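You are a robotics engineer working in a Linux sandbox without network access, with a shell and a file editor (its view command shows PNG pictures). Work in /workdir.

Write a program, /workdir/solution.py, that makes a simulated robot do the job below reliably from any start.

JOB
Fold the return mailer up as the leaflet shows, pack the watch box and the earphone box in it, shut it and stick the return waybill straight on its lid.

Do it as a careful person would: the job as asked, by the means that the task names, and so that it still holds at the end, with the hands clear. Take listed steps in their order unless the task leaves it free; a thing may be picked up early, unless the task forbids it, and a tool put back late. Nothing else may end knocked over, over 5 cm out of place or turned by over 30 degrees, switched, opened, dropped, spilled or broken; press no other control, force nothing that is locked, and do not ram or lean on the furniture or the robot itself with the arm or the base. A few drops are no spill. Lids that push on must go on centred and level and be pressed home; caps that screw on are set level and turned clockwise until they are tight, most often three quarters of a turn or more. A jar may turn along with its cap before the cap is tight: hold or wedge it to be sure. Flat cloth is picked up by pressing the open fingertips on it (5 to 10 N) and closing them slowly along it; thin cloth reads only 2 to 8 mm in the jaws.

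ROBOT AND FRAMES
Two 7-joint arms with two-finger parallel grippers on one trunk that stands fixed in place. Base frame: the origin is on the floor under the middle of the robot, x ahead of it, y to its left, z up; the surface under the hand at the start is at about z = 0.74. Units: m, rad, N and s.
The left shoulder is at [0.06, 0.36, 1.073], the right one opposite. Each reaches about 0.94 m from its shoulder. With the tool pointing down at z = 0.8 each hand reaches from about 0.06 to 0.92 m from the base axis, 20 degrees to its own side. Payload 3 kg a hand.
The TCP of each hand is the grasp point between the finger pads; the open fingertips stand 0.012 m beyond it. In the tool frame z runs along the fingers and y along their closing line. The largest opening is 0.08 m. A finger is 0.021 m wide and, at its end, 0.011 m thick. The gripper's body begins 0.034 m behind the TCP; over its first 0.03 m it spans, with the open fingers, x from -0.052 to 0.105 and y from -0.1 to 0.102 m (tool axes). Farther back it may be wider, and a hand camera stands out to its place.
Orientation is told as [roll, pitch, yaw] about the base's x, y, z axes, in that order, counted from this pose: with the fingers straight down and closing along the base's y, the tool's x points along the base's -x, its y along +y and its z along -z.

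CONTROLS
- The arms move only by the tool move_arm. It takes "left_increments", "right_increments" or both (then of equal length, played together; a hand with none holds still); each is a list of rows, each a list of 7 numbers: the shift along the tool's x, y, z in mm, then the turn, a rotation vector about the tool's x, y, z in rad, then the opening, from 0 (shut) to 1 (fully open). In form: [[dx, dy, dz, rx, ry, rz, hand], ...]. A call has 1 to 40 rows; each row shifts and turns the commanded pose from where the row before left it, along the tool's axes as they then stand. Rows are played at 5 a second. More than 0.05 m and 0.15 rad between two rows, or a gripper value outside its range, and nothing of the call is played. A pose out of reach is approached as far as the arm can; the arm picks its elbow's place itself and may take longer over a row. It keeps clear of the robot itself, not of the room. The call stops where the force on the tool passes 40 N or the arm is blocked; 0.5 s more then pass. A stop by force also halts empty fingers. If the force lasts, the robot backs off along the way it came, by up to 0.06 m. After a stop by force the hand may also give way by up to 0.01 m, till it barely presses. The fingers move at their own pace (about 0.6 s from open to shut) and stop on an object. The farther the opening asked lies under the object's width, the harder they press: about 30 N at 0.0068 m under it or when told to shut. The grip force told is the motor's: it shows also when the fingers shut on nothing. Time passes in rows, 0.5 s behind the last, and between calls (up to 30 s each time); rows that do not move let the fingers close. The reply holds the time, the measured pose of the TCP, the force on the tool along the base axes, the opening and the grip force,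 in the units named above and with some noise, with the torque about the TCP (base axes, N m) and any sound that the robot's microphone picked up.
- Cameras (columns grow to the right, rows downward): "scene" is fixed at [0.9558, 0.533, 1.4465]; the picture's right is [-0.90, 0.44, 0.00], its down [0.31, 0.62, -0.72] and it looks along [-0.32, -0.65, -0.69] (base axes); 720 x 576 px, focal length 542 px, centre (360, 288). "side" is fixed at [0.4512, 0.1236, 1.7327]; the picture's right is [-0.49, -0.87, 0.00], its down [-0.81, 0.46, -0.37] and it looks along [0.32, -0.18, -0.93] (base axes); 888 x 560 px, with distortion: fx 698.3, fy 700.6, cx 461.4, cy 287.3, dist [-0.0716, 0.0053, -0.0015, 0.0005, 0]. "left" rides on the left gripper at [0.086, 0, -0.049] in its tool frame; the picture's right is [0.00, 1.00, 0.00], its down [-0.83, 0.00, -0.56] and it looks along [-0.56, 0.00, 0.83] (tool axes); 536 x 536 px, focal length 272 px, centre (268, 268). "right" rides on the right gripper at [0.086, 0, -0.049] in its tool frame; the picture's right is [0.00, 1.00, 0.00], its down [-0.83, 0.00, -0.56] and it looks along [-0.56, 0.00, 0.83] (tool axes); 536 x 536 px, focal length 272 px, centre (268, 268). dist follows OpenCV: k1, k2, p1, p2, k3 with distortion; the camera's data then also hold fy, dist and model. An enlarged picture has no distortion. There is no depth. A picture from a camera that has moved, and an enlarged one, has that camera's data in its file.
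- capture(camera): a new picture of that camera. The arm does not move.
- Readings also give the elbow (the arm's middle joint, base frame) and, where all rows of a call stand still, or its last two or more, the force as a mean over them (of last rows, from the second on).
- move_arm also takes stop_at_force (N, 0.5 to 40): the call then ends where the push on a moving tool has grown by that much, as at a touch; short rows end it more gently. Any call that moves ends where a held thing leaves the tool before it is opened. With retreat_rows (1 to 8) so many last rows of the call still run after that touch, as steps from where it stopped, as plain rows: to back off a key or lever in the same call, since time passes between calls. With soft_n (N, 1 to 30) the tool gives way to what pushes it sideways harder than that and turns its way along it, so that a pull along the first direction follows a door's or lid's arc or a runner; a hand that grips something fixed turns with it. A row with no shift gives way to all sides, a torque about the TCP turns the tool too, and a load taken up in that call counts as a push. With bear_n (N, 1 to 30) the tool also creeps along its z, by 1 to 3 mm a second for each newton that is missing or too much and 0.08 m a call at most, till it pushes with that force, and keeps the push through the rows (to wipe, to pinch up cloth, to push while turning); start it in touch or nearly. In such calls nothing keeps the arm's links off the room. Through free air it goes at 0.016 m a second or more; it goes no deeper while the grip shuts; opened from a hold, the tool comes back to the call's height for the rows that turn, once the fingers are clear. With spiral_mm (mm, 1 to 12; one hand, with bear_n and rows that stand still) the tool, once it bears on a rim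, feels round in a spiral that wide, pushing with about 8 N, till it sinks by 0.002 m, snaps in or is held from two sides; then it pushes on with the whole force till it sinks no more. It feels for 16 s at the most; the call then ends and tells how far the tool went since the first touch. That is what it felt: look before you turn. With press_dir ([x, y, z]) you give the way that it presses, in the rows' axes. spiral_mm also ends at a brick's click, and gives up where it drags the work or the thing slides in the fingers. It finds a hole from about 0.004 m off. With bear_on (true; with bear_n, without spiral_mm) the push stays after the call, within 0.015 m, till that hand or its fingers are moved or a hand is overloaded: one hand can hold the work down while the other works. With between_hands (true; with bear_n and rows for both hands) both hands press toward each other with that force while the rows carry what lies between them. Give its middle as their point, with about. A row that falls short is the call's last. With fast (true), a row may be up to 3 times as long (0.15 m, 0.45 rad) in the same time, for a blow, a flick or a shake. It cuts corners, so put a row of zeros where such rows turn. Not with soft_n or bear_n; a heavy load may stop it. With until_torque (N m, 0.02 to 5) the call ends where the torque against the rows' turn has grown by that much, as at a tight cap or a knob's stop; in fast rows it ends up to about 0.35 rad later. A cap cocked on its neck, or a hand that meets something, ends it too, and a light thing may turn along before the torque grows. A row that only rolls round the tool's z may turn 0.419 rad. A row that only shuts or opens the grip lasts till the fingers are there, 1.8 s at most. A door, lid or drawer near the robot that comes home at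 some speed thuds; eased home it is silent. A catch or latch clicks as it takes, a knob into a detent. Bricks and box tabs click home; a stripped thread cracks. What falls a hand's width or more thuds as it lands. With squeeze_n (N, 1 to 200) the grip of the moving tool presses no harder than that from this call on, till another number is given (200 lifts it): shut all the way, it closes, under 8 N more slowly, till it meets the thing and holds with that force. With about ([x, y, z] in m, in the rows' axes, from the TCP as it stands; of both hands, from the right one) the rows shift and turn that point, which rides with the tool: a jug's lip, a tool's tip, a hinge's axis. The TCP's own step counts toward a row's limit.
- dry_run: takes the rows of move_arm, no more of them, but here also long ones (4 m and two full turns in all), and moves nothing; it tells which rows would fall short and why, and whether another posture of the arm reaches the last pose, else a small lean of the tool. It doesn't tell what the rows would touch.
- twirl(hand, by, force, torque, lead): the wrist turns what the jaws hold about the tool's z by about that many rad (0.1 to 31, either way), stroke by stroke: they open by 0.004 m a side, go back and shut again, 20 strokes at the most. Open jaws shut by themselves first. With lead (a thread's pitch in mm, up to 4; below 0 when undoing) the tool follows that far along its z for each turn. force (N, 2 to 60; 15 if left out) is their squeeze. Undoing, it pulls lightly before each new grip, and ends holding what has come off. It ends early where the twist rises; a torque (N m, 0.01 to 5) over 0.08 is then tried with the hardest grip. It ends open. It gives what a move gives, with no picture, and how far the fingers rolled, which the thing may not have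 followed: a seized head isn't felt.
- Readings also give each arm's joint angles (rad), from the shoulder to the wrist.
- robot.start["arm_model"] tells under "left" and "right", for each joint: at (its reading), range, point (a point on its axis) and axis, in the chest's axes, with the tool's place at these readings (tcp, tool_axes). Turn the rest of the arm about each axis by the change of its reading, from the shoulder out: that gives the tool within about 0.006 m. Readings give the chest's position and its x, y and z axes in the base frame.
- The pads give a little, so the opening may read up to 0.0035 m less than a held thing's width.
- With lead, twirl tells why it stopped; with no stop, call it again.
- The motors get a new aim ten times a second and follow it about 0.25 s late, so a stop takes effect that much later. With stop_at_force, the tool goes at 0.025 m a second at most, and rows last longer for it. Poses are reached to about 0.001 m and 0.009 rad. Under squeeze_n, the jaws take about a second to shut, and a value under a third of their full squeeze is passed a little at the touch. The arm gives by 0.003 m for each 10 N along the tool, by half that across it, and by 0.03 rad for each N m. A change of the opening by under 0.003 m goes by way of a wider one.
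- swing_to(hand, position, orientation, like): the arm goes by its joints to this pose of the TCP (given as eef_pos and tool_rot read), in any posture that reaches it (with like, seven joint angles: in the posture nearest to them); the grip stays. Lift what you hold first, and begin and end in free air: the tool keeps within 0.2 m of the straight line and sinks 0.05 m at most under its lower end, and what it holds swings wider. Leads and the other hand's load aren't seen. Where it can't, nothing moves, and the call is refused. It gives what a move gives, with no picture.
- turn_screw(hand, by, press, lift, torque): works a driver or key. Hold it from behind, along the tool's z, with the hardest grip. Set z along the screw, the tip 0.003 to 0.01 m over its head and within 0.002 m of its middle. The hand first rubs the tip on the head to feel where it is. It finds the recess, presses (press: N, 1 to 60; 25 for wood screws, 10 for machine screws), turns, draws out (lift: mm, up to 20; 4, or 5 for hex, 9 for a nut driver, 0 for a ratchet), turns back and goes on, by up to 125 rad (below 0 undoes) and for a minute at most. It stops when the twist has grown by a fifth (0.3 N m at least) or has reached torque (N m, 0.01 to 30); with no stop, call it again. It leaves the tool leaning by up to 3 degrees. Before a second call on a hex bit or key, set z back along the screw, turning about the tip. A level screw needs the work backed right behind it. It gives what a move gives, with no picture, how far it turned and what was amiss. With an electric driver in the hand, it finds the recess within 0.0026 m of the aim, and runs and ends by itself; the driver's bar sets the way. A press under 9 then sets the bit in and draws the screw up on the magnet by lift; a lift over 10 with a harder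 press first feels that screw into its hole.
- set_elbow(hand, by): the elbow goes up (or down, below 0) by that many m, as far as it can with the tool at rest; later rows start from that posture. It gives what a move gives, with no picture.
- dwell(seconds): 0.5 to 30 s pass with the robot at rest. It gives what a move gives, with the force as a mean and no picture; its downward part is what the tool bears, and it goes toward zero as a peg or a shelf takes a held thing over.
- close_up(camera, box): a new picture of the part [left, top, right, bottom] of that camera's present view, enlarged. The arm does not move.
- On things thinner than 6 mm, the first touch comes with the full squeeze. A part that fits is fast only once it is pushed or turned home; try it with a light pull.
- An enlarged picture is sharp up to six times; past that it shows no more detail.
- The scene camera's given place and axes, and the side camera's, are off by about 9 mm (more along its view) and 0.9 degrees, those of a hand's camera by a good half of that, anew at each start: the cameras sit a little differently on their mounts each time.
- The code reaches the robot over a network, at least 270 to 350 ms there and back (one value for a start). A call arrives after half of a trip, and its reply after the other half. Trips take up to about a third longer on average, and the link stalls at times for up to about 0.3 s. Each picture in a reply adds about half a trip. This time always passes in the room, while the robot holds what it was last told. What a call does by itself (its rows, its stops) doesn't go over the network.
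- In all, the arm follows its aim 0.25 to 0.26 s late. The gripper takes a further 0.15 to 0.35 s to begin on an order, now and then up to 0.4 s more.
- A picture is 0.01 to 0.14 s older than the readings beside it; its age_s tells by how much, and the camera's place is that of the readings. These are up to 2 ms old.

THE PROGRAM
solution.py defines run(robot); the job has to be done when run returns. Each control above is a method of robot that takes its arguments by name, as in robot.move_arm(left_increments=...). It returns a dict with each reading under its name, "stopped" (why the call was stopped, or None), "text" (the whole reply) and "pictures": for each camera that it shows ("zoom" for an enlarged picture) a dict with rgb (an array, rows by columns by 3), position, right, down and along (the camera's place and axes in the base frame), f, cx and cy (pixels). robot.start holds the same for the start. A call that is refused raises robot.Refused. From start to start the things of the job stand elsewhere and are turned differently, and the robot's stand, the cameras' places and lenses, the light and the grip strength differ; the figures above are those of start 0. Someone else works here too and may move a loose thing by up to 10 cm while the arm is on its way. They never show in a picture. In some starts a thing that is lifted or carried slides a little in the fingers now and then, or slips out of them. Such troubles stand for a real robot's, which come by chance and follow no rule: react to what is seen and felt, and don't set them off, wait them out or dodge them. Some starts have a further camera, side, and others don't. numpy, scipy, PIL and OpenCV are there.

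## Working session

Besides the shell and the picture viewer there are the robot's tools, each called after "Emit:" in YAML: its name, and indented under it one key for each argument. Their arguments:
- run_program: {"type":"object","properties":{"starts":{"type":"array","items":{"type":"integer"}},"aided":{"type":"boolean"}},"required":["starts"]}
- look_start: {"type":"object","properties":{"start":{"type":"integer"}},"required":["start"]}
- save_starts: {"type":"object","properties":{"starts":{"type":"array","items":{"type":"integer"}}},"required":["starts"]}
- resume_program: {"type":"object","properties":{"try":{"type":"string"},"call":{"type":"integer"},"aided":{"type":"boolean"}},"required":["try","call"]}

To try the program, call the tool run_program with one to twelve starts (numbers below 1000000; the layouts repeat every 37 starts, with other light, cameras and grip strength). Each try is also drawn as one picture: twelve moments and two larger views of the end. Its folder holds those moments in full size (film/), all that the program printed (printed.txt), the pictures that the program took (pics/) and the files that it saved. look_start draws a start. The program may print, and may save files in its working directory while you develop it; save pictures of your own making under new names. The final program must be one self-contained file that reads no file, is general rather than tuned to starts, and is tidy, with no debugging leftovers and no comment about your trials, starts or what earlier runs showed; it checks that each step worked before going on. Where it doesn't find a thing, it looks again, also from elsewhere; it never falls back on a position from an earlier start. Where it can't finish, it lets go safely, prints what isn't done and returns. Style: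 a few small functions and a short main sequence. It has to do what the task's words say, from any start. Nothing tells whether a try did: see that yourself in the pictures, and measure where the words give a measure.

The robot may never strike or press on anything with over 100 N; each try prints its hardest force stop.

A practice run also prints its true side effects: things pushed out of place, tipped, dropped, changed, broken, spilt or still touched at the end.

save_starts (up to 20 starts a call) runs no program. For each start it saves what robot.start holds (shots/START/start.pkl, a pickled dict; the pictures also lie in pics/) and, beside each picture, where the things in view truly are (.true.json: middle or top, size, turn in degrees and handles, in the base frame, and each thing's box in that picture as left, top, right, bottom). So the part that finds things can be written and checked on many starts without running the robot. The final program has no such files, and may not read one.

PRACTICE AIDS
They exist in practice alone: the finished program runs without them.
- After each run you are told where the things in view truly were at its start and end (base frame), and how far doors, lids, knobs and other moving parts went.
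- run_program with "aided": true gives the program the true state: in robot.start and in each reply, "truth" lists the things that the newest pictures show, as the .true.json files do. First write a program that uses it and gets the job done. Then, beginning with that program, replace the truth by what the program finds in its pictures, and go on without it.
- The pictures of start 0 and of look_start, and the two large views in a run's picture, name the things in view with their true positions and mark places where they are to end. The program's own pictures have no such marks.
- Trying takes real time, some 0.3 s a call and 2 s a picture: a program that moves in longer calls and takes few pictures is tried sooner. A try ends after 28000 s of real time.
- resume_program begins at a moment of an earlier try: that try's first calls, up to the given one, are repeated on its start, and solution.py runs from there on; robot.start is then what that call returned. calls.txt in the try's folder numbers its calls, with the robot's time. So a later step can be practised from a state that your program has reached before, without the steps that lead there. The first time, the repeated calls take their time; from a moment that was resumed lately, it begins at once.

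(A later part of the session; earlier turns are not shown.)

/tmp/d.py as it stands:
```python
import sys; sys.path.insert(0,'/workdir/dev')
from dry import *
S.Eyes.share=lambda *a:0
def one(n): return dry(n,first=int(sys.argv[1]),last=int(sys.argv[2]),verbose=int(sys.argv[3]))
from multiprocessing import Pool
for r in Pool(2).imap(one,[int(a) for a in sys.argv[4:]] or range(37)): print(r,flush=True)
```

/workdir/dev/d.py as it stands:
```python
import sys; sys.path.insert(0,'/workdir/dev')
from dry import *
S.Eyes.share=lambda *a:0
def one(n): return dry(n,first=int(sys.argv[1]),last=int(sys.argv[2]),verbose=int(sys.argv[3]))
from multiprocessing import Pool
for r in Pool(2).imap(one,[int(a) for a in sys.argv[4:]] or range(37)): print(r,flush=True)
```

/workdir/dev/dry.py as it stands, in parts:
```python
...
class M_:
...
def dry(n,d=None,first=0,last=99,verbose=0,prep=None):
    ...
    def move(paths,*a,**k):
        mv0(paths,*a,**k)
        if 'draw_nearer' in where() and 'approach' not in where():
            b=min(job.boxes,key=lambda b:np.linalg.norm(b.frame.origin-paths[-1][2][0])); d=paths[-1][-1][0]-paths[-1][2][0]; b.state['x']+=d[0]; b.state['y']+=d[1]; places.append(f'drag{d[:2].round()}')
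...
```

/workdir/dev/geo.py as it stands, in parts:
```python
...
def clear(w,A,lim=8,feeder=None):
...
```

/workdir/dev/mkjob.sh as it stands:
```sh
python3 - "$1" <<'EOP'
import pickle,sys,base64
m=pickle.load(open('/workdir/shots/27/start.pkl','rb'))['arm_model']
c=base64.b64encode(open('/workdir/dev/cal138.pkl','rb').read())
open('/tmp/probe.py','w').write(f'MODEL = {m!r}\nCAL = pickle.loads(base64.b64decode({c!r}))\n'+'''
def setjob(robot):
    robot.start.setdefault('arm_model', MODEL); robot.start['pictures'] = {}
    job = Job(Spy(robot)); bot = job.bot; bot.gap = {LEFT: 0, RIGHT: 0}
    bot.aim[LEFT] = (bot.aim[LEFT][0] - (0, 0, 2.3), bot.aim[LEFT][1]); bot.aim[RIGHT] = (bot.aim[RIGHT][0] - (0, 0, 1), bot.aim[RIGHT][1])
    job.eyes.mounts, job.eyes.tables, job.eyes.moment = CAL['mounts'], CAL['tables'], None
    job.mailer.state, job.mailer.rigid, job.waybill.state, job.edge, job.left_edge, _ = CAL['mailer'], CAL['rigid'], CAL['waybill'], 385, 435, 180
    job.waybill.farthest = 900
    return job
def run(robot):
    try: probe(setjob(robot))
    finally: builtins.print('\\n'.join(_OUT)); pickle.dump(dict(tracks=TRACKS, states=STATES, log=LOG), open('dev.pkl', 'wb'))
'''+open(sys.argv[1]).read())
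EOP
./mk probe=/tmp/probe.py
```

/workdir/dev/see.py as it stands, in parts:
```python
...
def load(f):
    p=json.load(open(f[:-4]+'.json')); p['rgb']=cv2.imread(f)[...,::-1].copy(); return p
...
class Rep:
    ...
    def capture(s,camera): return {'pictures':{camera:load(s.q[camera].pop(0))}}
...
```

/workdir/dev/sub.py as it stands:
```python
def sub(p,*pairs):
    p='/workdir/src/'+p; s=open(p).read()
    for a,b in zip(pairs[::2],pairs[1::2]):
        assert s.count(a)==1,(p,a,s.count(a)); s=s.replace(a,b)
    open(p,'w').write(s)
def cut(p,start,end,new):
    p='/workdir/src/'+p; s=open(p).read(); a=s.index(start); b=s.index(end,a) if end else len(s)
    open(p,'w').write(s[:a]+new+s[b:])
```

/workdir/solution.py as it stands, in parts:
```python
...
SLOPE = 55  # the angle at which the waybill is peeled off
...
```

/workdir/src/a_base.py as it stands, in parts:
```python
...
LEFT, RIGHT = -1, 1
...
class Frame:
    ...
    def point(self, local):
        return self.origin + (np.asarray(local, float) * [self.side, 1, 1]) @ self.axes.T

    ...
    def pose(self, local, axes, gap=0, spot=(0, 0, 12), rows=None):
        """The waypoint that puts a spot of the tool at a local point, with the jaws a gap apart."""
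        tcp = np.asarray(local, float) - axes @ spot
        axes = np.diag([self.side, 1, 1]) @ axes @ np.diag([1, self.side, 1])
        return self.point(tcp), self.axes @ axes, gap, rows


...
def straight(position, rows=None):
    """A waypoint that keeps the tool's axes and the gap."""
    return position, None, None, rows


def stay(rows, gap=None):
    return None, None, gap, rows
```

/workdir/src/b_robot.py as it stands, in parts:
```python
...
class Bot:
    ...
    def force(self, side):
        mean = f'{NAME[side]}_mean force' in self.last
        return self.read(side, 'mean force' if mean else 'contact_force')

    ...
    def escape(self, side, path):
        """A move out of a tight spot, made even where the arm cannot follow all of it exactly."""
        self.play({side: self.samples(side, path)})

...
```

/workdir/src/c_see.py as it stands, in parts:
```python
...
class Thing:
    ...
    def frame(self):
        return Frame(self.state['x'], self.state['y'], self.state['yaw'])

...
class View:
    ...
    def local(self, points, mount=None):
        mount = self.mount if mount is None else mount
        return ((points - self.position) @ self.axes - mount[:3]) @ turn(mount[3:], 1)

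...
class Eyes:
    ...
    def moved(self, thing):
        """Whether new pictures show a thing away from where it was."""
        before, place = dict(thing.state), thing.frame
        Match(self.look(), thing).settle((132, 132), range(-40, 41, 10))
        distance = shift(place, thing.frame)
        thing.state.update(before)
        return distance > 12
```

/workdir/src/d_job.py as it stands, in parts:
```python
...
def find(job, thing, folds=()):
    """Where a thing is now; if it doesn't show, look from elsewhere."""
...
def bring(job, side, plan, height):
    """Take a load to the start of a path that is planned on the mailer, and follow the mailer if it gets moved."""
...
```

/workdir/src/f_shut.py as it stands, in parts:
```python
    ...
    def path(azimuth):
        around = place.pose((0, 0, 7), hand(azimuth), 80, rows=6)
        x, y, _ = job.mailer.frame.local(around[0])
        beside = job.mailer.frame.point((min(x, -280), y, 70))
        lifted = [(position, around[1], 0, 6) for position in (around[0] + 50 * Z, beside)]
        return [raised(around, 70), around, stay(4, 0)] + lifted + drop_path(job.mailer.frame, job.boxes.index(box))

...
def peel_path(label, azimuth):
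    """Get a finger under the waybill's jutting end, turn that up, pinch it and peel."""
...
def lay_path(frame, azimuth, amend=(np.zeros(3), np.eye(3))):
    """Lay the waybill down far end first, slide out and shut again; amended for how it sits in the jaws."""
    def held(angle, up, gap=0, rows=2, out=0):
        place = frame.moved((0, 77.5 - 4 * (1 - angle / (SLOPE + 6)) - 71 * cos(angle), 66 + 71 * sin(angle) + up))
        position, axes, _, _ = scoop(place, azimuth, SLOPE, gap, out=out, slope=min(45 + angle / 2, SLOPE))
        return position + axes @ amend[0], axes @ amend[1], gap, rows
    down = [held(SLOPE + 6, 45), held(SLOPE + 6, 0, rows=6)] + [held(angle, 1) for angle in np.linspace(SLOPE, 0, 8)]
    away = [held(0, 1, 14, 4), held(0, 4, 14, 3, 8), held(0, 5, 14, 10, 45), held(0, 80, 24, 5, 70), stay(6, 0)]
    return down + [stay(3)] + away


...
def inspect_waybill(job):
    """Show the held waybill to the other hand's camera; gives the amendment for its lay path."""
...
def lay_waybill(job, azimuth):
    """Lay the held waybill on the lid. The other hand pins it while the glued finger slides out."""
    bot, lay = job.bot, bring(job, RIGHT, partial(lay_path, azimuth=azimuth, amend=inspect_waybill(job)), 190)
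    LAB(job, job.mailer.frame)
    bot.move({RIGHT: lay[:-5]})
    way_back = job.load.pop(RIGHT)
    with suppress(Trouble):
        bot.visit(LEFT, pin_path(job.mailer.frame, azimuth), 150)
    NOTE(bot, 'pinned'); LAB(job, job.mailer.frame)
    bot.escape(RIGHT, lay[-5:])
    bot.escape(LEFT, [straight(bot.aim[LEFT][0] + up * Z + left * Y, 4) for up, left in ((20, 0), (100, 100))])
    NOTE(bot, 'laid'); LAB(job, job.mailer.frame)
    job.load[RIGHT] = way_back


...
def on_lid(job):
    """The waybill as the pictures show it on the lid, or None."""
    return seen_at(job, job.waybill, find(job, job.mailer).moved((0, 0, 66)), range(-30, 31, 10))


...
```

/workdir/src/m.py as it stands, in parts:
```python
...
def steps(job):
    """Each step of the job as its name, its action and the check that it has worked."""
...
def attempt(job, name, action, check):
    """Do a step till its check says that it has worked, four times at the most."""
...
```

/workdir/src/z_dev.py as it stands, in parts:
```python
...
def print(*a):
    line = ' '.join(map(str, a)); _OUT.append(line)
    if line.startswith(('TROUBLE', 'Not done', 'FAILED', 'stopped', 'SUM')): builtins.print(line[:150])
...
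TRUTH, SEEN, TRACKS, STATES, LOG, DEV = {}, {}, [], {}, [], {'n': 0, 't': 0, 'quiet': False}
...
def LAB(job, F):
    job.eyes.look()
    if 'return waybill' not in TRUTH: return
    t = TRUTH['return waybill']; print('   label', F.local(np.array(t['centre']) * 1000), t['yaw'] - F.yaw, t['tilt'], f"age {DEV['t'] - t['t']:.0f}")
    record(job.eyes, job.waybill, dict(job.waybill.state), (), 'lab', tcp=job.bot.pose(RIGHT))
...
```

Emit:
resume_program:
  try: "072_start138"
  call: 421
  aided: true

```text
start 138: the program ran to its end; ended at 1167 s after 65 calls; force stops 0; side effects: none; picture: runs/077_start138/film.png
truly, at the start (base frame, m): return mailer middle [0.437, -0.061, 0.741], turned -91.0 degrees; watch box middle [0.523, 0.268, 0.749], turned 73.0 degrees; return mailer inside top [0.441, -0.061, 0.743], turned -91.0 degrees; earphone box middle [0.721, 0.178, 0.749], turned -1.0 degrees; return waybill middle [0.441, -0.419, 0.815], turned -56.0 degrees; return mailer right inner wall middle [0.434, -0.265, 0.741], turned to 0.0 degrees (shut 90.0, open 0.0); label feeder middle [0.467, -0.401, 0.777], turned -56.0 degrees; return mailer right wall top middle [0.434, -0.231, 0.741], turned to 0.0 degrees (shut 90.0, open 0.0); return mailer right back ear middle [0.526, -0.19, 0.741], turned to 0.0 degrees (shut 90.0, open 0.0); return mailer right outer wall middle [0.435, -0.196, 0.741], turned to 0.0 degrees (shut 90.0, open 0.0); return mailer right lid wing middle [0.62, -0.179, 0.741], turned to 0.0 degrees (shut 90.0, open 0.0); return mailer right front ear middle [0.343, -0.187, 0.741], turned to 0.0 degrees (shut 90.0, open 0.0); return mailer back wall middle [0.53, -0.063, 0.741], turned to -0.0 degrees (shut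 90.0, open 0.0); return mailer lid middle [0.621, -0.064, 0.741], turned to -0.0 degrees (shut 90.0, open 0.0); return mailer front wall middle [0.344, -0.06, 0.741], turned to 0.0 degrees (shut 90.0, open 0.0); return mailer left lid wing middle [0.624, 0.051, 0.741], turned to 0.0 degrees (shut 90.0, open 0.0)
truly, at the end (base frame, m): return mailer middle [0.514, -0.085, 0.741], turned -87.0 degrees; return waybill middle [0.519, -0.086, 0.804], turned -88.0 degrees; label feeder middle [0.467, -0.401, 0.777], turned -56.0 degrees; barrel plug middle [0.584, -0.51, 0.746], turned -90.0 degrees; return mailer left wall top middle [0.509, 0.015, 0.805], turned to 81.1 degrees (shut 90.0, open 0.0); return mailer right wall top middle [0.52, -0.185, 0.805], turned to 81.6 degrees (shut 90.0, open 0.0); barrel plug middle [0.584, -0.557, 0.746], turned -90.0 degrees; lock lead middle [0.468, -0.534, 0.743]; return mailer left outer wall middle [0.508, 0.018, 0.773], turned to 89.6 degrees (shut 90.0, open 0.0); return mailer right outer wall middle [0.52, -0.189, 0.773], turned to 89.6 degrees (shut 90.0, open 0.0); return mailer left inner wall middle [0.509, 0.011, 0.775], turned to 98.1 degrees (shut 90.0, open 0.0); return mailer right inner wall middle [0.52, -0.182, 0.774], turned to 97.7 degrees (shut 90.0, open 0.0); return mailer right lid wing middle [0.521, -0.177, 0.779], turned to 91.2 degrees (shut 90.0, open 0.0); barrel plug middle [0.584, -0.606, 0.746], turned -90.0 degrees; lock lead middle [0.468, -0.63, 0.743]; barrel plug middle [0.584, -0.653, 0.746], turned -90.0 degrees
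truly, parts that move: return mailer right inner wall turns from 90 (shut) to 0 (open) degrees: 0 at the start, 0 to 97.7 on the way, 97.7 at the end; return mailer right wall top turns from 90 (shut) to 0 (open) degrees: 0 at the start, 0 to 81.6 on the way, 81.6 at the end; return mailer right back ear turns from 90 (shut) to 0 (open) degrees: 0 at the start, 0 to 0 on the way, 0 at the end; return mailer right outer wall turns from 90 (shut) to 0 (open) degrees: 0 at the start, 0 to 89.6 on the way, 89.6 at the end; return mailer right lid wing turns from 90 (shut) to 0 (open) degrees: 0 at the start, 0 to 91.2 on the way, 91.2 at the end; return mailer right front ear turns from 90 (shut) to 0 (open) degrees: 0 at the start, 0 to 89.5 on the way, 89.5 at the end; return mailer back wall turns from 90 (shut) to 0 (open) degrees: -0 at the start, -0 to 91.2 on the way, 90.3 at the end; return mailer lid turns from 90 (shut) to 0 (open) degrees: -0 at the start, -0 to 91.9 on the way, 91.9 at the end
   label [ -2.1 -75.1 137. ] 1.2517824461851745 53 age 0
   packed? waybill [ 21.9 -52.3   0. ] 10 0.07 err [ 32.5 -26.6  10.6]
again
   held [-6.4 -3.   2.6] 0.95 true [-5.2 -3.6 -4.8] -29.0 64
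   label [  1.   32.3 153. ] 0.687056198207614 61 age 0
  1111s pinned | lid=91 back=91 tuck=89 front=89 Lwing=101 Ltop=81 Linner=98 Louter=90 Lfear=90 Rtop=82 Rwing=91 Rinner=98 Router=90 | M [509. -86.   0.] -89.0 0 | F 13.0 17.0 w 0.2 0.2
   label [-0.5 11.4 80. ] -0.312943801792386 10 age 0
  1122s laid | lid=91 back=91 tuck=88 front=90 Lwing=101 Ltop=81 Linner=98 Louter=90 Lfear=90 Rtop=82 Rwing=91 Router=90 | M [514. -86.   0.] -87.0 0 | F 1.0 0.0 w 0.2 0.0
   label [-0.5  9.4 64. ] 0.687056198207614 2 age 0
   packed? waybill [0.2 0.7 0. ] -1 0.93 err [-3.8  0.7  0.2]
  1160s stuck | lid=92 back=90 tuck=88 front=90 Ltop=81 Linner=98 Louter=90 Rtop=82 Rwing=91 Rinner=98 Router=90 | M [514. -85.   0.] -87.0 0 | F 1.0 1.0 w 79.7 0.0
   label [ 0.4  3.5 -2. ] -1.1489388845782855 2 age 0
   packed? waybill [-0.3  5.   0. ] 0 0.9 err [0.7 1.  0.8]
== press True
   label [ 0.6  4.3 64. ] -1.1619074915293623 2 age 0
```

```bash
cd /workdir && cat > /tmp/p1.py <<'E'
def probe(job):
    bot = job.bot; p = bot.aim[RIGHT][0]
    bot.escape(LEFT, [straight(bot.aim[LEFT][0] + up * Z + left * Y, 4) for up, left in ((20, 0), (100, 100))])
    bot.escape(RIGHT, [straight(p + (0, 0, 20), 5), straight(p + (-10, 0, 80), 5)])
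    job.load[RIGHT] = peel_path(job.waybill.frame, 180)[::-1]; find(job, job.mailer); amend = inspect_waybill(job)
    for up in (0, 3, 6):
        lay = bring(job, RIGHT, lambda f: lay_path(f.moved((0, 0, up)), 180, amend), 190); F = job.mailer.frame
        print('up', up)
        for i, w in enumerate(lay[:-6]):
            bot.move({RIGHT: [w, stay(3)]}); r = bot.robot.capture(camera='right') if i in (1, 3, 5, 7, 9) else None
            t, m = TRUTH['return waybill'], TRUTH['return mailer']
            print('  ', i, bot.force(RIGHT), F.local(bot.pose(RIGHT)[0]), *([F.local(np.array(t['centre']) * 1000), t['tilt'], F.local(np.array(m['centre']) * 1000)] if r else []))
        bot.move({RIGHT: lay[-7::-1]})
E
sh dev/mkjob.sh /tmp/p1.py
```

```text
(no output)
```

Emit:
resume_program:
  try: "072_start138"
  call: 421
  aided: true

```text
start 138: the program ran to its end; ended at 1190 s after 90 calls; force stops 0; side effects: return bill is still touched; picture: runs/078_start138/film.png
truly, at the start (base frame, m): return mailer middle [0.437, -0.061, 0.741], turned -91.0 degrees; watch box middle [0.523, 0.268, 0.749], turned 73.0 degrees; return mailer inside top [0.441, -0.061, 0.743], turned -91.0 degrees; earphone box middle [0.721, 0.178, 0.749], turned -1.0 degrees; return waybill middle [0.441, -0.419, 0.815], turned -56.0 degrees; return mailer right inner wall middle [0.434, -0.265, 0.741], turned to 0.0 degrees (shut 90.0, open 0.0); label feeder middle [0.467, -0.401, 0.777], turned -56.0 degrees; return mailer right wall top middle [0.434, -0.231, 0.741], turned to 0.0 degrees (shut 90.0, open 0.0); return mailer right back ear middle [0.526, -0.19, 0.741], turned to 0.0 degrees (shut 90.0, open 0.0); return mailer right outer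 wall middle [0.435, -0.196, 0.741], turned to 0.0 degrees (shut 90.0, open 0.0); return mailer right lid wing middle [0.62, -0.179, 0.741], turned to 0.0 degrees (shut 90.0, open 0.0); return mailer right front ear middle [0.343, -0.187, 0.741], turned to 0.0 degrees (shut 90.0, open 0.0); return mailer back wall middle [0.53, -0.063, 0.741], turned to -0.0 degrees (shut 90.0, open 0.0); return mailer lid middle [0.621, -0.064, 0.741], turned to -0.0 degrees (shut 90.0, open 0.0); return mailer front wall middle [0.344, -0.06, 0.741], turned to 0.0 degrees (shut 90.0, open 0.0); return mailer left lid wing middle [0.624, 0.051, 0.741], turned to 0.0 degrees (shut 90.0, open 0.0)
truly, at the end (base frame, m): return waybill middle [0.494, -0.084, 0.899], turned -88.0 degrees; return mailer lid middle [0.462, -0.086, 0.802], turned to 90.9 degrees (shut 90.0, open 0.0); return mailer left wall top middle [0.459, 0.015, 0.805], turned to 81.1 degrees (shut 90.0, open 0.0); return mailer right wall top middle [0.465, -0.186, 0.805], turned to 81.6 degrees (shut 90.0, open 0.0); return mailer back wall middle [0.523, -0.084, 0.773], turned to 91.1 degrees (shut 90.0, open 0.0); return mailer tuck flap middle [0.403, -0.087, 0.772], turned to 88.7 degrees (shut 90.0, open 0.0); return mailer front wall middle [0.4, -0.087, 0.773], turned to 89.3 degrees (shut 90.0, open 0.0); return mailer left lid wing middle [0.46, 0.002, 0.779], turned to 101.1 degrees (shut 90.0, open 0.0); return mailer right lid wing middle [0.465, -0.177, 0.779], turned to 91.2 degrees (shut 90.0, open 0.0); return mailer left inner wall middle [0.459, 0.011, 0.775], turned to 98.1 degrees (shut 90.0, open 0.0); return mailer right inner wall middle [0.465, -0.182, 0.774], turned to 97.7 degrees (shut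 90.0, open 0.0); return mailer left outer wall middle [0.459, 0.018, 0.773], turned to 89.6 degrees (shut 90.0, open 0.0); return mailer right outer wall middle [0.465, -0.189, 0.773], turned to 89.6 degrees (shut 90.0, open 0.0); return mailer left front ear middle [0.425, 0.014, 0.772], turned to 89.5 degrees (shut 90.0, open 0.0); label feeder middle [0.467, -0.401, 0.777], turned -56.0 degrees
truly, parts that move: return mailer right inner wall turns from 90 (shut) to 0 (open) degrees: 0 at the start, 0 to 97.7 on the way, 97.7 at the end; return mailer right wall top turns from 90 (shut) to 0 (open) degrees: 0 at the start, 0 to 81.6 on the way, 81.6 at the end; return mailer right back ear turns from 90 (shut) to 0 (open) degrees: 0 at the start, 0 to 0 on the way, 0 at the end; return mailer right outer wall turns from 90 (shut) to 0 (open) degrees: 0 at the start, 0 to 89.6 on the way, 89.6 at the end; return mailer right lid wing turns from 90 (shut) to 0 (open) degrees: 0 at the start, 0 to 91.2 on the way, 91.2 at the end; return mailer right front ear turns from 90 (shut) to 0 (open) degrees: 0 at the start, 0 to 0 on the way, 0 at the end; return mailer back wall turns from 90 (shut) to 0 (open) degrees: -0 at the start, -0 to 91.2 on the way, 91.1 at the end; return mailer lid turns from 90 (shut) to 0 (open) degrees: -0 at the start, -0 to 91.1 on the way, 90.9 at the end
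   held [-5.1 -3.   0.3] 0.95 true [-4.2 -2.6 -3.1] -31.0 63
up 0
   0 [ 0.   0.2 -0.2] [  0.5   9.9 192.1]
   1 [ 0.1 -0.4 -0.2] [  0.2   9.3 146.9] [  1.9  32.3 109. ] 59 [-0.3  0.4  1. ]
   2 [-0.1 -0.   0.1] [ -0.3   2.7 143.8]
   3 [0.1 0.2 0.1] [ -0.7  -5.4 137.6] [  1.8  23.3 105. ] 50 [-0.3  0.4  1. ]
   4 [-0.3  0.1 -0.2] [ -0.1 -13.2 130.7]
   5 [-0.   0.1  0. ] [ -0.3 -18.4 122.9] [ 1.8 16.3 97. ] 38 [-0.3  0.4  1. ]
   6 [-0.   0.2 -0.1] [ -0.2 -23.4 114.1]
   7 [0.1 0.1 0.1] [ -0.3 -27.2 105.3] [ 1.7 11.3 88. ] 25 [-0.3  0.4  1. ]
   8 [-1.1  0.1  8.1] [ -0.5 -30.2  97.2]
   9 [-5.2  0.7 19.7] [ -0.7 -30.5  92. ] [ 1.7 10.3 81. ] 13 [-0.3  0.4  1. ]
  1116s see mailer  err [-21.4   1.5  -0.1]  cpu 2.0
  1122s moved? mailer False true [-21.4   1.5  -0.1]
up 3
   0 [0.1 0.3 0.3] [ -0.8  10.2 194.9]
   1 [-0.1  0.1 -0. ] [ -0.8   9.5 149.1] [  1.   31.4 111. ] 61 [ 1.9 21.4  1. ]
   2 [ 0.1 -0.1  0.1] [  0.5   2.5 147. ]
   3 [-0.2 -0.1  0.1] [ -0.3  -5.5 140.3] [  1.9  22.4 106. ] 52 [ 1.9 21.4  1. ]
   4 [-0.   0.1 -0.2] [  0.1 -12.5 133.3]
   5 [-0.2  0.1 -0.1] [  0.3 -18.2 125.4] [ 1.8 16.4 98. ] 39 [ 1.9 21.4  1. ]
   6 [-0.2 -0.1 -0.3] [ -0.5 -23.1 116.3]
   7 [-0.1 -0.2 -0.2] [ -0.5 -26.2 108. ] [ 1.7 12.4 90. ] 26 [ 1.9 21.4  1. ]
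   8 [0.1 0.2 0.3] [ -0.5 -28.5  98.3]
   9 [-4.6  0.6 17.6] [ -1.1 -30.2  94.1] [ 1.7 10.4 82. ] 15 [ 1.9 21.4  1. ]
  1151s see mailer  err [-43.1   1.5   0.8]  cpu 1.9
  1161s moved? mailer False true [-43.1   1.5   0.8]
up 6
   0 [-0.1 -0.1  0.1] [ -0.8   9.8 199.2]
   1 [-0.1  0.2 -0.4] [ -0.5   8.8 154.3] [  1.4  31.1 115. ] 62 [ 2.8 43.   1. ]
   2 [-0.1  0.1 -0.1] [ -0.3   3.1 150.5]
   3 [-0.1 -0.2 -0.4] [ -0.4  -5.7 144.8] [  1.1  20.1 108. ] 56 [ 2.8 43.   1. ]
   4 [-0.3  0.1  0.1] [ -0.7 -12.5 137.8]
   5 [-0.1  0.1  0.1] [ -1.2 -19.2 129.7] [  0.9  14.1 100. ] 42 [ 2.8 43.   1. ]
   6 [ 0.2 -0.2 -0.1] [ -0.2 -24.8 121.5]
   7 [ 0.3 -0.1 -0.1] [ -0.9 -27.  111.7] [ 0.8 11.1 91. ] 29 [ 2.8 43.   1. ]
   8 [-0.2  0.4  0.1] [ -0.6 -29.2 102.4]
   9 [-2.9  0.7 10.6] [ -0.6 -31.   95.8] [ 1.8 10.1 83. ] 17 [ 2.8 43.   1. ]
```

```bash
cd /workdir && python3 - <<'E'
import sys; sys.path.insert(0,'/workdir/dev')
from sub import *
sub('f_shut.py',"[held(angle, 1) for angle in np.linspace(SLOPE, 0, 8)]","[held(angle, 3) for angle in np.linspace(SLOPE, 0, 8)]",
"""    away = [held(0, 1, 14, 4), held(0, 4, 14, 3, 8), held(0, 5, 14, 10, 45), held(0, 80, 24, 5, 70), stay(6, 0)]
    return down + [stay(3)] + away
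""","""    away = [held(0, 3, 14, 4), stay(4), held(0, 5, 14, 3, 8), held(0, 5, 14, 10, 45), held(0, 80, 24, 5, 70)]
    return down + [stay(3)], away + [stay(6, 0)]
""")
sub('f_shut.py',"return down + [stay(3)], away + [stay(6, 0)]","return down + [stay(3)] + away + [stay(6, 0)]","lay[:-5]","lay[:-6]","lay[-5:]","lay[-6:]")
E
./mk >/dev/null; sed -n 1290,1300p solution.py; cat dev/fake.py | head -70; time python3 dev/d.py 1 99 0 1 1 | cut -c1-200
```

```text
    job.load[LEFT] = [path[3], (path[1][0] + 2 * Z, None, 0, 6), stay(4, 80)]
    bot.move({LEFT: path[3:5]})
    path = bring(job, LEFT, partial(drop_path, layer=job.boxes.index(box)), 70)
    bot.move({LEFT: path}, step=30)
    NOTE(bot, 'lowered')
    job.load.clear()
    clear = job.mailer.frame.point((-60, -90, 200))
    bot.move({LEFT: [stay(4, box.size[1] + 8), straight(path[2][0], 6), straight(clear)]})


def seen_at(job, thing, frame, turns):
import sys,pickle,json,numpy as np,cv2,traceback
sys.path.insert(0,'/workdir'); import solution as S
from scipy.spatial.transform import Rotation as Rot
BALL=['body']*16+['neck']*4+['plug']*2+['block']*2+['cam']*3+['finger']*6+['wrist','wristB','linkA','linkB','linkC','linkD','linkE','fore','fore','flange','upper','elbow']
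class Fake:
    class Refused(Exception): pass
    def __init__(s,start=17,verbose=True):
        st=pickle.load(open(f'/workdir/shots/{start}/start.pkl','rb')); st.pop('truth',None); s.start=st; s.v=verbose
        s.arm={h:S.Arm(st,h) for h in S.NAME}; s.q={h:np.array(st[S.NAME[h]+'_joint angles']) for h in S.NAME}
        s.c={h:s.arm[h].forward(s.q[h])[:2] for h in S.NAME}; s.g={h:80 for h in S.NAME}; s.t=0; s.log=[]; s.minw=51; s.balls=[]; s.worst=(9,999); s.start=dict(st,**s.reply())
    def reply(s):
        r={'stopped':None,'text':'','time':s.t,'pictures':s.start['pictures']}
        for h,n in S.NAME.items():
            p,R=s.c[h]; r.update({n+'_eef_pos':p/1000,n+'_tool_rot':Rot.from_matrix(R@S.DOWN.T).as_euler('xyz'),n+'_joint angles':s.q[h],n+'_grip_width':max(s.g[h],getattr(s,'minw',2.5) if h<0 and 'pack' in where() and 'make_room' not in where() else 2.5)/1000,n+'_contact_force':np.zeros(3),n+'_gripper_force':0})
        return r
    def move_arm(s,**k):
        rows={h:k[n+'_increments'] for h,n in S.NAME.items() if n+'_increments' in k}; room=(9,); cl=999; fast=0; who=0
        for i in range(len(next(iter(rows.values())))):
            for h,rr in rows.items():
                r=np.array(rr[i]); assert np.linalg.norm(r[:3])<=50 and np.linalg.norm(r[3:6])<=.15,r
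                p,R=s.c[h]; s.c[h]=(p+R@r[:3],R@cv2.Rodrigues(r[3:6])[0]); s.g[h]=r[6]*80
                q,e=s.arm[h].solve(s.q[h],*s.c[h]); fast=max(fast,abs(q-s.q[h]).max()); s.q[h]=q; L=s.arm[h].limits; d=np.minimum(q-L[:,0],L[:,1]-q); room=min(room,(round(float(d.min()),2),S.NAME[h][0]+str(d.argmin()+1)))
            a,b=[s.arm[h].balls(s.q[h],s.g[h]) for h in S.NAME]; D=np.linalg.norm(a[:,None,:3]-b[None,:,:3],axis=2)-a[:,None,3]-b[None,:,3]; who=(divmod(int(D.argmin()),len(b)) if D.min()<cl else who); cl=min(cl,D.min()); s.t+=.2; s.balls+=[np.vstack([x,np.c_[s.c[h][0]+np.array([(u,v,-38) for u in (-12,12) for v in (-96,96)])@s.c[h][1].T,[5]*4]]) for h,x in zip(S.NAME,(a,b))]
        s.t+=.85; s.wat=(where(),room) if room[0]<s.worst[0] else getattr(s,'wat',0); s.wcl=(where(),[BALL[i] for i in who]) if cl<s.worst[1] else getattr(s,'wcl',0); s.worst=(min(s.worst[0],room[0]),min(s.worst[1],cl))
        if s.v and (room[0]<.15 or cl<45 or fast>.35 or s.v>1): print(f'{s.t:.0f}s',where(),'room',room,'clear',round(cl),[BALL[i] for i in who],'fast',round(fast,2),np.round(s.q[-1],1).tolist(),np.round(s.q[1],1).tolist())
        return s.reply()
    def dwell(s,seconds): s.t+=seconds+.3; return s.reply()
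    def swing_to(s,hand,position,orientation,like):
        h=1 if hand=='right' else -1; s.c[h]=(np.array(position)*1000,Rot.from_euler('xyz',orientation).as_matrix()@S.DOWN); s.q[h],e=s.arm[h].solve(np.array(like),*s.c[h],30); s.t+=2.5; s.v and print('  swing',hand,where(),s.q[h].round(1).tolist()); return s.reply()
def where(e=None):
    F=traceback.extract_stack() if e is None else traceback.extract_tb(e.__traceback__)
    return '>'.join(f'{f.name}:{f.lineno}' for f in F if 'solution' in f.filename and f.name not in('move','go','main','run','visit','arrange','swing'))
def trial(fn,verbose=True,start=17):
    R=Fake(start,verbose); b=S.Bot(R)
    try: fn(b); ok='ok'
    except S.Trouble as e: ok=f'TROUBLE {e} {where(e)} {LASTR[0]} {np.round(R.q[-1],1).tolist()} {np.round(R.q[1],1).tolist()}'
    print(ok,f'{R.t:.0f}s',np.round(R.worst,2).tolist()); return R
_reh=S.Bot.rehearse; LASTR=[None]
def _rehearse(s,plan): r=_reh(s,plan); LASTR[0]=np.round(r,2).tolist(); return r
S.Bot.rehearse=_rehearse
1 E385 765s [0.27, 22.76]   (475,50) s+<35++15><35++15> (475,50) (525,50) (545,160) (505,20) (505,0)
     packing the watch box: the arms cannot make this move pack:1297 [40.36, -8.59, 201.84]
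1 E385 765s [0.27, 22.76]   (475,50) s+<35++15><35++15> (475,50) (525,50) (545,160) (505,20) (505,0)
     packing the watch box: the arms cannot make this move pack:1297 [40.36, -8.59, 201.84]
real	0m29.931s
user	0m49.746s
sys	0m6.696s
```

```bash
cd /workdir && python3 dev/d.py 1 99 2 1 | tail -22 | cut -c1-260; cat runs/070_start1/dev.txt | grep -n -A12 'packing the watch' | cut -c1-200
```

```text
517s fold_ears:1130>play:306>call:240 room (0.34, 'r7') clear 29 ['linkA', 'neck'] fast 0.09 [0.9, 0.4, -0.5, 2.5, 1.1, 0.4, -2.2] [-0.5, 0.6, 0.9, 2.2, -1.7, 0.4, 1.5]
521s check:1510>find:793>park:783>play:306>call:240 room (0.67, 'r4') clear 145 ['linkB', 'plug'] fast 0.29 [0.9, 0.4, -0.5, 2.5, 1.1, 0.4, -2.2] [-1.1, 0.9, 1.6, 2.1, -0.8, 1.1, -0.7]
  swing right check:1510>find:793>park:787>call:240 [0.3, 0.1, -0.0, 2.2, 0.3, 0.9, -1.4]
530s raise_side_wall:1153>play:306>call:240 room (0.76, 'r4') clear 163 ['linkC', 'linkA'] fast 0.17 [0.9, 0.4, -0.5, 2.5, 1.1, 0.4, -2.2] [0.3, 0.4, 0.0, 2.3, 1.4, 0.8, 0.6]
534s raise_side_wall:1154>play:306>call:240 room (0.4, 'l4') clear 234 ['linkA', 'cam'] fast 0.1 [1.0, -0.1, -0.8, 2.6, 0.2, 0.5, -1.5] [0.3, 0.4, 0.0, 2.3, 1.4, 0.8, 0.6]
536s raise_side_wall:1155>play:306>call:240 room (0.76, 'r4') clear 239 ['block', 'cam'] fast 0.01 [1.0, -0.1, -0.8, 2.6, 0.2, 0.5, -1.5] [0.4, 0.4, 0.0, 2.2, 1.5, 0.7, 0.7]
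540s raise_side_wall:1156>play:306>call:240 room (0.4, 'l4') clear 153 ['linkA', 'cam'] fast 0.08 [0.9, 0.4, -0.5, 2.5, 1.1, 0.4, -2.2] [0.4, 0.5, 0.1, 2.2, 1.7, 0.6, 0.7]
545s raise_side_wall:1159>play:306>call:240 room (0.68, 'r5') clear 74 ['linkB', 'wrist'] fast 0.11 [0.9, 0.4, -0.5, 2.5, 1.1, 0.4, -2.2] [0.3, 0.4, 0.1, 2.2, 1.6, 0.7, 0.7]
552s check:1510>find:793>park:783>play:306>call:240 room (0.71, 'r4') clear 161 ['linkB', 'body'] fast 0.17 [0.9, 0.4, -0.5, 2.5, 1.1, 0.4, -2.2] [0.2, 0.1, 0.1, 2.2, 0.3, 0.9, -1.4]
556s roll_side_wall:1194>play:306>call:240 room (0.7, 'r4') clear 140 ['linkB', 'linkA'] fast 0.13 [0.9, 0.4, -0.5, 2.5, 1.1, 0.4, -2.2] [0.3, 0.3, 0.2, 2.3, 0.9, 0.3, -0.3]
  swing right roll_side_wall:1194><genexpr>:356>call:240 [0.0, 0.4, 0.5, 2.4, 0.6, 0.2, -0.2]
  swing right roll_side_wall:1194><genexpr>:356>call:240 [-0.2, 0.4, 0.7, 2.4, 0.3, 0.2, 0.0]
  swing right roll_side_wall:1194><genexpr>:356>call:240 [-0.4, 0.5, 0.8, 2.4, -0.0, 0.2, 0.3]
  swing right roll_side_wall:1194><genexpr>:356>call:240 [-0.5, 0.6, 0.9, 2.4, -0.4, 0.2, 0.6]
  swing right roll_side_wall:1194><genexpr>:356>call:240 [-0.6, 0.7, 1.0, 2.3, -0.7, 0.3, 0.8]
  swing right roll_side_wall:1194><genexpr>:356>call:240 [-0.8, 0.8, 1.1, 2.3, -1.1, 0.4, 1.1]
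580s roll_side_wall:1194>play:306>call:240 room (0.69, 'r7') clear 25 ['linkA', 'neck'] fast 0.09 [0.9, 0.4, -0.5, 2.5, 1.1, 0.4, -2.2] [-0.1, 0.9, 0.8, 1.8, -1.1, 0.7, 1.4]
582s roll_side_wall:1194>play:306>call:240 room (0.69, 'r7') clear 25 ['linkA', 'neck'] fast 0.03 [0.9, 0.4, -0.5, 2.5, 1.1, 0.4, -2.2] [-0.1, 1.0, 0.9, 1.8, -1.0, 0.9, 1.3]
585s roll_side_wall:1197>seat_tabs:1211>play:306>call:240 room (0.74, 'r2') clear 30 ['linkA', 'neck'] fast 0 [0.9, 0.4, -0.5, 2.5, 1.1, 0.4, -2.2] [-0.1, 1.0, 0.9, 1.8, -1.0, 0.9, 1.3]
591s roll_side_wall:1197>seat_tabs:1214>play:306>call:240 room (0.7, 'r2') clear 30 ['linkA', 'neck'] fast 0.0 [0.9, 0.4, -0.5, 2.5, 1.1, 0.4, -2.2] [-0.0, 1.0, 0.8, 1.8, -1.0, 0.9, 1.3]
595s roll_side_wall:1197>seat_tabs:1218>play:306>call:240 room (0.7, 'r2') clear 30 ['linkA', 'neck'] fast 0.01 [0.9, 0.4, -0.5, 2.5, 1.1, 0.4, -2.2] [-0.0, 1.0, 0.8, 1.8, -1.0, 0.9, 1.3]1 E385 765s [0.27, 22.76]   (475,50) s+<35++15><35++15> (475,50) (525,50)
     packing the watch box: the arms cannot make this move pack:1297 [40.36, -8.59, 201.84]
66:== 775s #290 packing the watch box [504.4  22.2 -89.9] 384.0 442.3087954252232
67-   packed? watch box [ 9.1 -4.5  0. ] 4 0.01 err [ -53.1 -349.9  -56.5]
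68-  775s see earphone box  err [-0.2  1.   3. ]  cpu 0.5
69-  775s see watch box  err [-1.3  2.8  0. ]  cpu 0.5
70-   ~ 809s earphone box moved [ 507.   22.  752. -180.] -> [ 508.   -6.  753. -180.]
71-  822s see watch box  err [-1.6  2.9  0.8]  cpu 0.7
72-  858s lowered | Ltop=86 Linner=93 Louter=90 Lfear=90 Rinner=92 Lbear=90 Rtop=87 Router=90 back=85 front=89 | M [505.  -7.   0.] -90.0 0 | F 1.0 1.0 w 49.4 80.0
73-   ~ 862s watch box moved [553. 363. 749. 151.] -> [497.  -7. 770.  92.]
74-   packed? watch box [-9.8 -7.   0. ] 1 0.77 err [-0.  11.1 -0.3]
75-== 874s #343 folding the tuck flap [504.1  -5.6 -89.5] 384.0 442.3087954252232
76-  924s see mailer  err [-0.5  0.9  0.3] tuck=46/46 cpu 1.1
77-== 924s #365 folding the right wing [504.5  -4.1 -89.7] 384.0 442.3087954252232
78-  965s see mailer  err [0.1 0.9 0.3] Rwing=100/103 cpu 1.2
```

```bash
cd /workdir && python3 - <<'E'
import sys; sys.path.insert(0,'/workdir/dev')
from sub import *
sub('f_shut.py',"""    clear = job.mailer.frame.point((-60, -90, 200))
    bot.move({LEFT: [stay(4, box.size[1] + 8), straight(path[2][0], 6), straight(clear)]})
""","""    bot.escape(LEFT, [stay(4, box.size[1] + 8), straight(path[2][0], 6)])
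    bot.move({LEFT: [straight(job.mailer.frame.point((-60, -90, 200)))]})
""")
E
./mk >/dev/null; cat > /tmp/d1.py <<'E'
import sys; sys.path.insert(0,'/workdir/dev')
from dry import *
print(dry(1,first=1,last=99,verbose=2))
E
python3 /tmp/d1.py | tail -14 | cut -c1-260
```

```text
  swing left pack:1283>fetch_path:1259>find:793>park:783><genexpr>:356>call:240 [-0.5, 0.2, 1.1, 2.7, -0.2, 0.2, -0.8]
  swing left pack:1283>fetch_path:1259>find:793>park:783><genexpr>:356>call:240 [-0.3, 0.2, 0.9, 2.7, 0.1, 0.2, -1.0]
  swing left pack:1283>fetch_path:1259>find:793>park:783><genexpr>:356>call:240 [-0.0, 0.1, 0.7, 2.7, 0.3, 0.2, -1.2]
742s pack:1283>fetch_path:1259>find:793>park:783>play:306>call:240 room (0.36, 'l4') clear 247 ['linkA', 'linkC'] fast 0.16 [-0.4, -0.1, 0.4, 2.4, 0.3, 0.9, -1.8] [0.2, -0.1, -0.1, 2.4, 0.3, 0.9, -1.7]
746s pack:1286>approach:802>play:306>call:240 room (0.62, 'l4') clear 405 ['linkB', 'linkB'] fast 0.14 [-0.4, 0.3, 0.4, 2.4, -0.3, 0.4, -0.3] [0.2, -0.1, -0.1, 2.4, 0.3, 0.9, -1.7]
  swing left pack:1286>approach:802><genexpr>:356>call:240 [-0.7, 0.4, 0.7, 2.4, -0.5, 0.5, -0.1]
  swing left pack:1286>approach:802><genexpr>:356>call:240 [-1.0, 0.5, 0.9, 2.4, -0.8, 0.6, 0.0]
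754s pack:1287>play:306>call:240 room (0.67, 'l4') clear 522 ['linkB', 'linkA'] fast 0.04 [-0.8, 0.7, 0.7, 2.3, -1.0, 0.5, 0.2] [0.2, -0.1, -0.1, 2.4, 0.3, 0.9, -1.7]
758s pack:1291>play:306>call:240 room (0.68, 'l4') clear 532 ['linkB', 'linkA'] fast 0.03 [-0.9, 0.6, 0.8, 2.4, -0.8, 0.6, 0.1] [0.2, -0.1, -0.1, 2.4, 0.3, 0.9, -1.7]
761s pack:1292>bring:811>play:306>call:240 room (0.55, 'l4') clear 458 ['neck', 'linkA'] fast 0.08 [-1.0, 0.6, 1.1, 2.5, -1.0, 0.6, -0.7] [0.2, -0.1, -0.1, 2.4, 0.3, 0.9, -1.7]
766s pack:1293>play:306>call:240 room (0.42, 'l4') clear 202 ['neck', 'linkA'] fast 0.13 [-0.2, 0.7, 0.9, 2.2, -1.6, 0.7, 0.3] [0.2, -0.1, -0.1, 2.4, 0.3, 0.9, -1.7]
769s pack:1296>escape:292>play:306>call:240 room (0.76, 'l4') clear 202 ['neck', 'linkA'] fast 0.02 [-0.3, 0.6, 1.0, 2.3, -1.5, 0.7, 0.3] [0.2, -0.1, -0.1, 2.4, 0.3, 0.9, -1.7]
1 E385 769s [0.27, 22.76]   (475,50) s+<35++15><35++15> (475,50) (525,50) (545,160) (505,20) (505,0)
     packing the watch box: the arms cannot make this move pack:1297 [40.36, -8.59, 212.11]
```

```bash
cd /workdir && cat > /tmp/p1.py <<'E'
def probe(job):
    bot = job.bot; p = bot.aim[RIGHT][0]
    bot.escape(LEFT, [straight(bot.aim[LEFT][0] + up * Z + left * Y, 4) for up, left in ((20, 0), (100, 100))])
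    bot.escape(RIGHT, [(p + d, None, gap, rows) for d, gap, rows in (((0, 0, 3), 14, 4), ((-8, 0, 6), 14, 3), ((-45, 0, 8), 14, 10), ((-70, 0, 84), 24, 5))] + [stay(6, 0)])
    LAB(job, job.mailer.frame); job.load[RIGHT] = peel_path(job.waybill.frame, 180)[::-1]
    for _ in range(2):
        if on_lid(job): break
        print('again'); lay_waybill(job, 180)
    job.load.clear()
    print('== press', attempt(job, *list(steps(job))[-1]))
    LAB(job, job.mailer.frame)
E
sh dev/mkjob.sh /tmp/p1.py
```

```text
(no output)
```

Emit:
resume_program:
  try: "072_start138"
  call: 421
  aided: true

```text
start 138: the program ran to its end; ended at 1169 s after 65 calls; force stops 0; side effects: none; picture: runs/079_start138/film.png
truly, at the start (base frame, m): return mailer middle [0.437, -0.061, 0.741], turned -91.0 degrees; watch box middle [0.523, 0.268, 0.749], turned 73.0 degrees; return mailer inside top [0.441, -0.061, 0.743], turned -91.0 degrees; earphone box middle [0.721, 0.178, 0.749], turned -1.0 degrees; return waybill middle [0.441, -0.419, 0.815], turned -56.0 degrees; return mailer right inner wall middle [0.434, -0.265, 0.741], turned to 0.0 degrees (shut 90.0, open 0.0); label feeder middle [0.467, -0.401, 0.777], turned -56.0 degrees; return mailer right wall top middle [0.434, -0.231, 0.741], turned to 0.0 degrees (shut 90.0, open 0.0); return mailer right back ear middle [0.526, -0.19, 0.741], turned to 0.0 degrees (shut 90.0, open 0.0); return mailer right outer wall middle [0.435, -0.196, 0.741], turned to 0.0 degrees (shut 90.0, open 0.0); return mailer right lid wing middle [0.62, -0.179, 0.741], turned to 0.0 degrees (shut 90.0, open 0.0); return mailer right front ear middle [0.343, -0.187, 0.741], turned to 0.0 degrees (shut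 90.0, open 0.0); return mailer back wall middle [0.53, -0.063, 0.741], turned to -0.0 degrees (shut 90.0, open 0.0); return mailer lid middle [0.621, -0.064, 0.741], turned to -0.0 degrees (shut 90.0, open 0.0); return mailer front wall middle [0.344, -0.06, 0.741], turned to 0.0 degrees (shut 90.0, open 0.0); return mailer left lid wing middle [0.624, 0.051, 0.741], turned to 0.0 degrees (shut 90.0, open 0.0)
truly, at the end (base frame, m): return mailer middle [0.51, -0.086, 0.741], turned -88.0 degrees; return waybill middle [0.514, -0.086, 0.804], turned -89.0 degrees; label feeder middle [0.467, -0.401, 0.777], turned -56.0 degrees; barrel plug middle [0.584, -0.51, 0.746], turned -90.0 degrees; barrel plug middle [0.584, -0.557, 0.746], turned -90.0 degrees; return mailer left wall top middle [0.507, 0.014, 0.805], turned to 81.1 degrees (shut 90.0, open 0.0); return mailer right wall top middle [0.513, -0.186, 0.805], turned to 81.6 degrees (shut 90.0, open 0.0); lock lead middle [0.468, -0.534, 0.743]; return mailer right outer wall middle [0.513, -0.189, 0.773], turned to 89.6 degrees (shut 90.0, open 0.0); return mailer left outer wall middle [0.507, 0.018, 0.773], turned to 89.6 degrees (shut 90.0, open 0.0); return mailer right inner wall middle [0.513, -0.182, 0.774], turned to 97.7 degrees (shut 90.0, open 0.0); return mailer left inner wall middle [0.508, 0.01, 0.775], turned to 98.1 degrees (shut 90.0, open 0.0); return mailer right lid wing middle [0.513, -0.177, 0.779], turned to 91.2 degrees (shut 90.0, open 0.0); barrel plug middle [0.584, -0.606, 0.746], turned -90.0 degrees; lock lead middle [0.468, -0.63, 0.743]; barrel plug middle [0.584, -0.653, 0.746], turned -90.0 degrees
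truly, parts that move: return mailer right inner wall turns from 90 (shut) to 0 (open) degrees: 0 at the start, 0 to 97.7 on the way, 97.7 at the end; return mailer right wall top turns from 90 (shut) to 0 (open) degrees: 0 at the start, 0 to 81.6 on the way, 81.6 at the end; return mailer right back ear turns from 90 (shut) to 0 (open) degrees: 0 at the start, 0 to 0 on the way, 0 at the end; return mailer right outer wall turns from 90 (shut) to 0 (open) degrees: 0 at the start, 0 to 89.6 on the way, 89.6 at the end; return mailer right lid wing turns from 90 (shut) to 0 (open) degrees: 0 at the start, 0 to 91.2 on the way, 91.2 at the end; return mailer right front ear turns from 90 (shut) to 0 (open) degrees: 0 at the start, 0 to 89.5 on the way, 89.5 at the end; return mailer back wall turns from 90 (shut) to 0 (open) degrees: -0 at the start, -0 to 91.2 on the way, 90.8 at the end; return mailer lid turns from 90 (shut) to 0 (open) degrees: -0 at the start, -0 to 91.4 on the way, 91.4 at the end
   label [ -2.1 -75.1 137. ] 1.2517824461851745 53 age 0
   packed? waybill [ 20.6 -51.8   0. ] 8 0.06 err [ 32.7 -25.3   8.4]
again
   held [-6.4 -2.2  2.7] 0.95 true [-5.2 -2.2 -4.5] -29.0 63
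   label [  1.2  32.7 153. ] 0.6832730837650303 61 age 0
  1112s pinned | lid=91 back=91 tuck=88 front=85 Lwing=101 Ltop=81 Linner=98 Louter=90 Lfear=90 Rtop=82 Rwing=91 Rinner=98 Router=90 | M [509. -86.   0.] -89.0 0 | F 12.0 20.0 w 0.0 0.2
   label [-0.3 10.8 82. ] -0.31672691623496974 15 age 0
  1124s laid | lid=91 back=91 tuck=88 front=89 Lwing=101 Ltop=81 Linner=98 Louter=90 Lfear=90 Rtop=82 Rwing=91 Router=90 | M [510. -86.   0.] -88.0 0 | F 1.0 1.0 w 0.0 0.0
   label [ 0.5  4.7 64. ] -0.31672691623496974 2 age 0
   packed? waybill [-0.1  0.1  0. ] -1 0.93 err [-3.7  1.   0.1]
  1161s stuck | lid=91 back=91 tuck=88 front=89 Ltop=81 Linner=98 Louter=90 Rtop=82 Rwing=91 Rinner=98 Router=90 | M [510. -86.   0.] -88.0 0 | F 0.0 1.0 w 80.0 0.1
   label [-0.6  2.8 -2. ] -0.43919214508790105 2 age 0
   packed? waybill [-0.5  4.2  0. ] 0 0.89 err [0.6 0.4 0.5]
== press True
   label [-0.1  3.7 64. ] -0.5043789881246568 2 age 0
```

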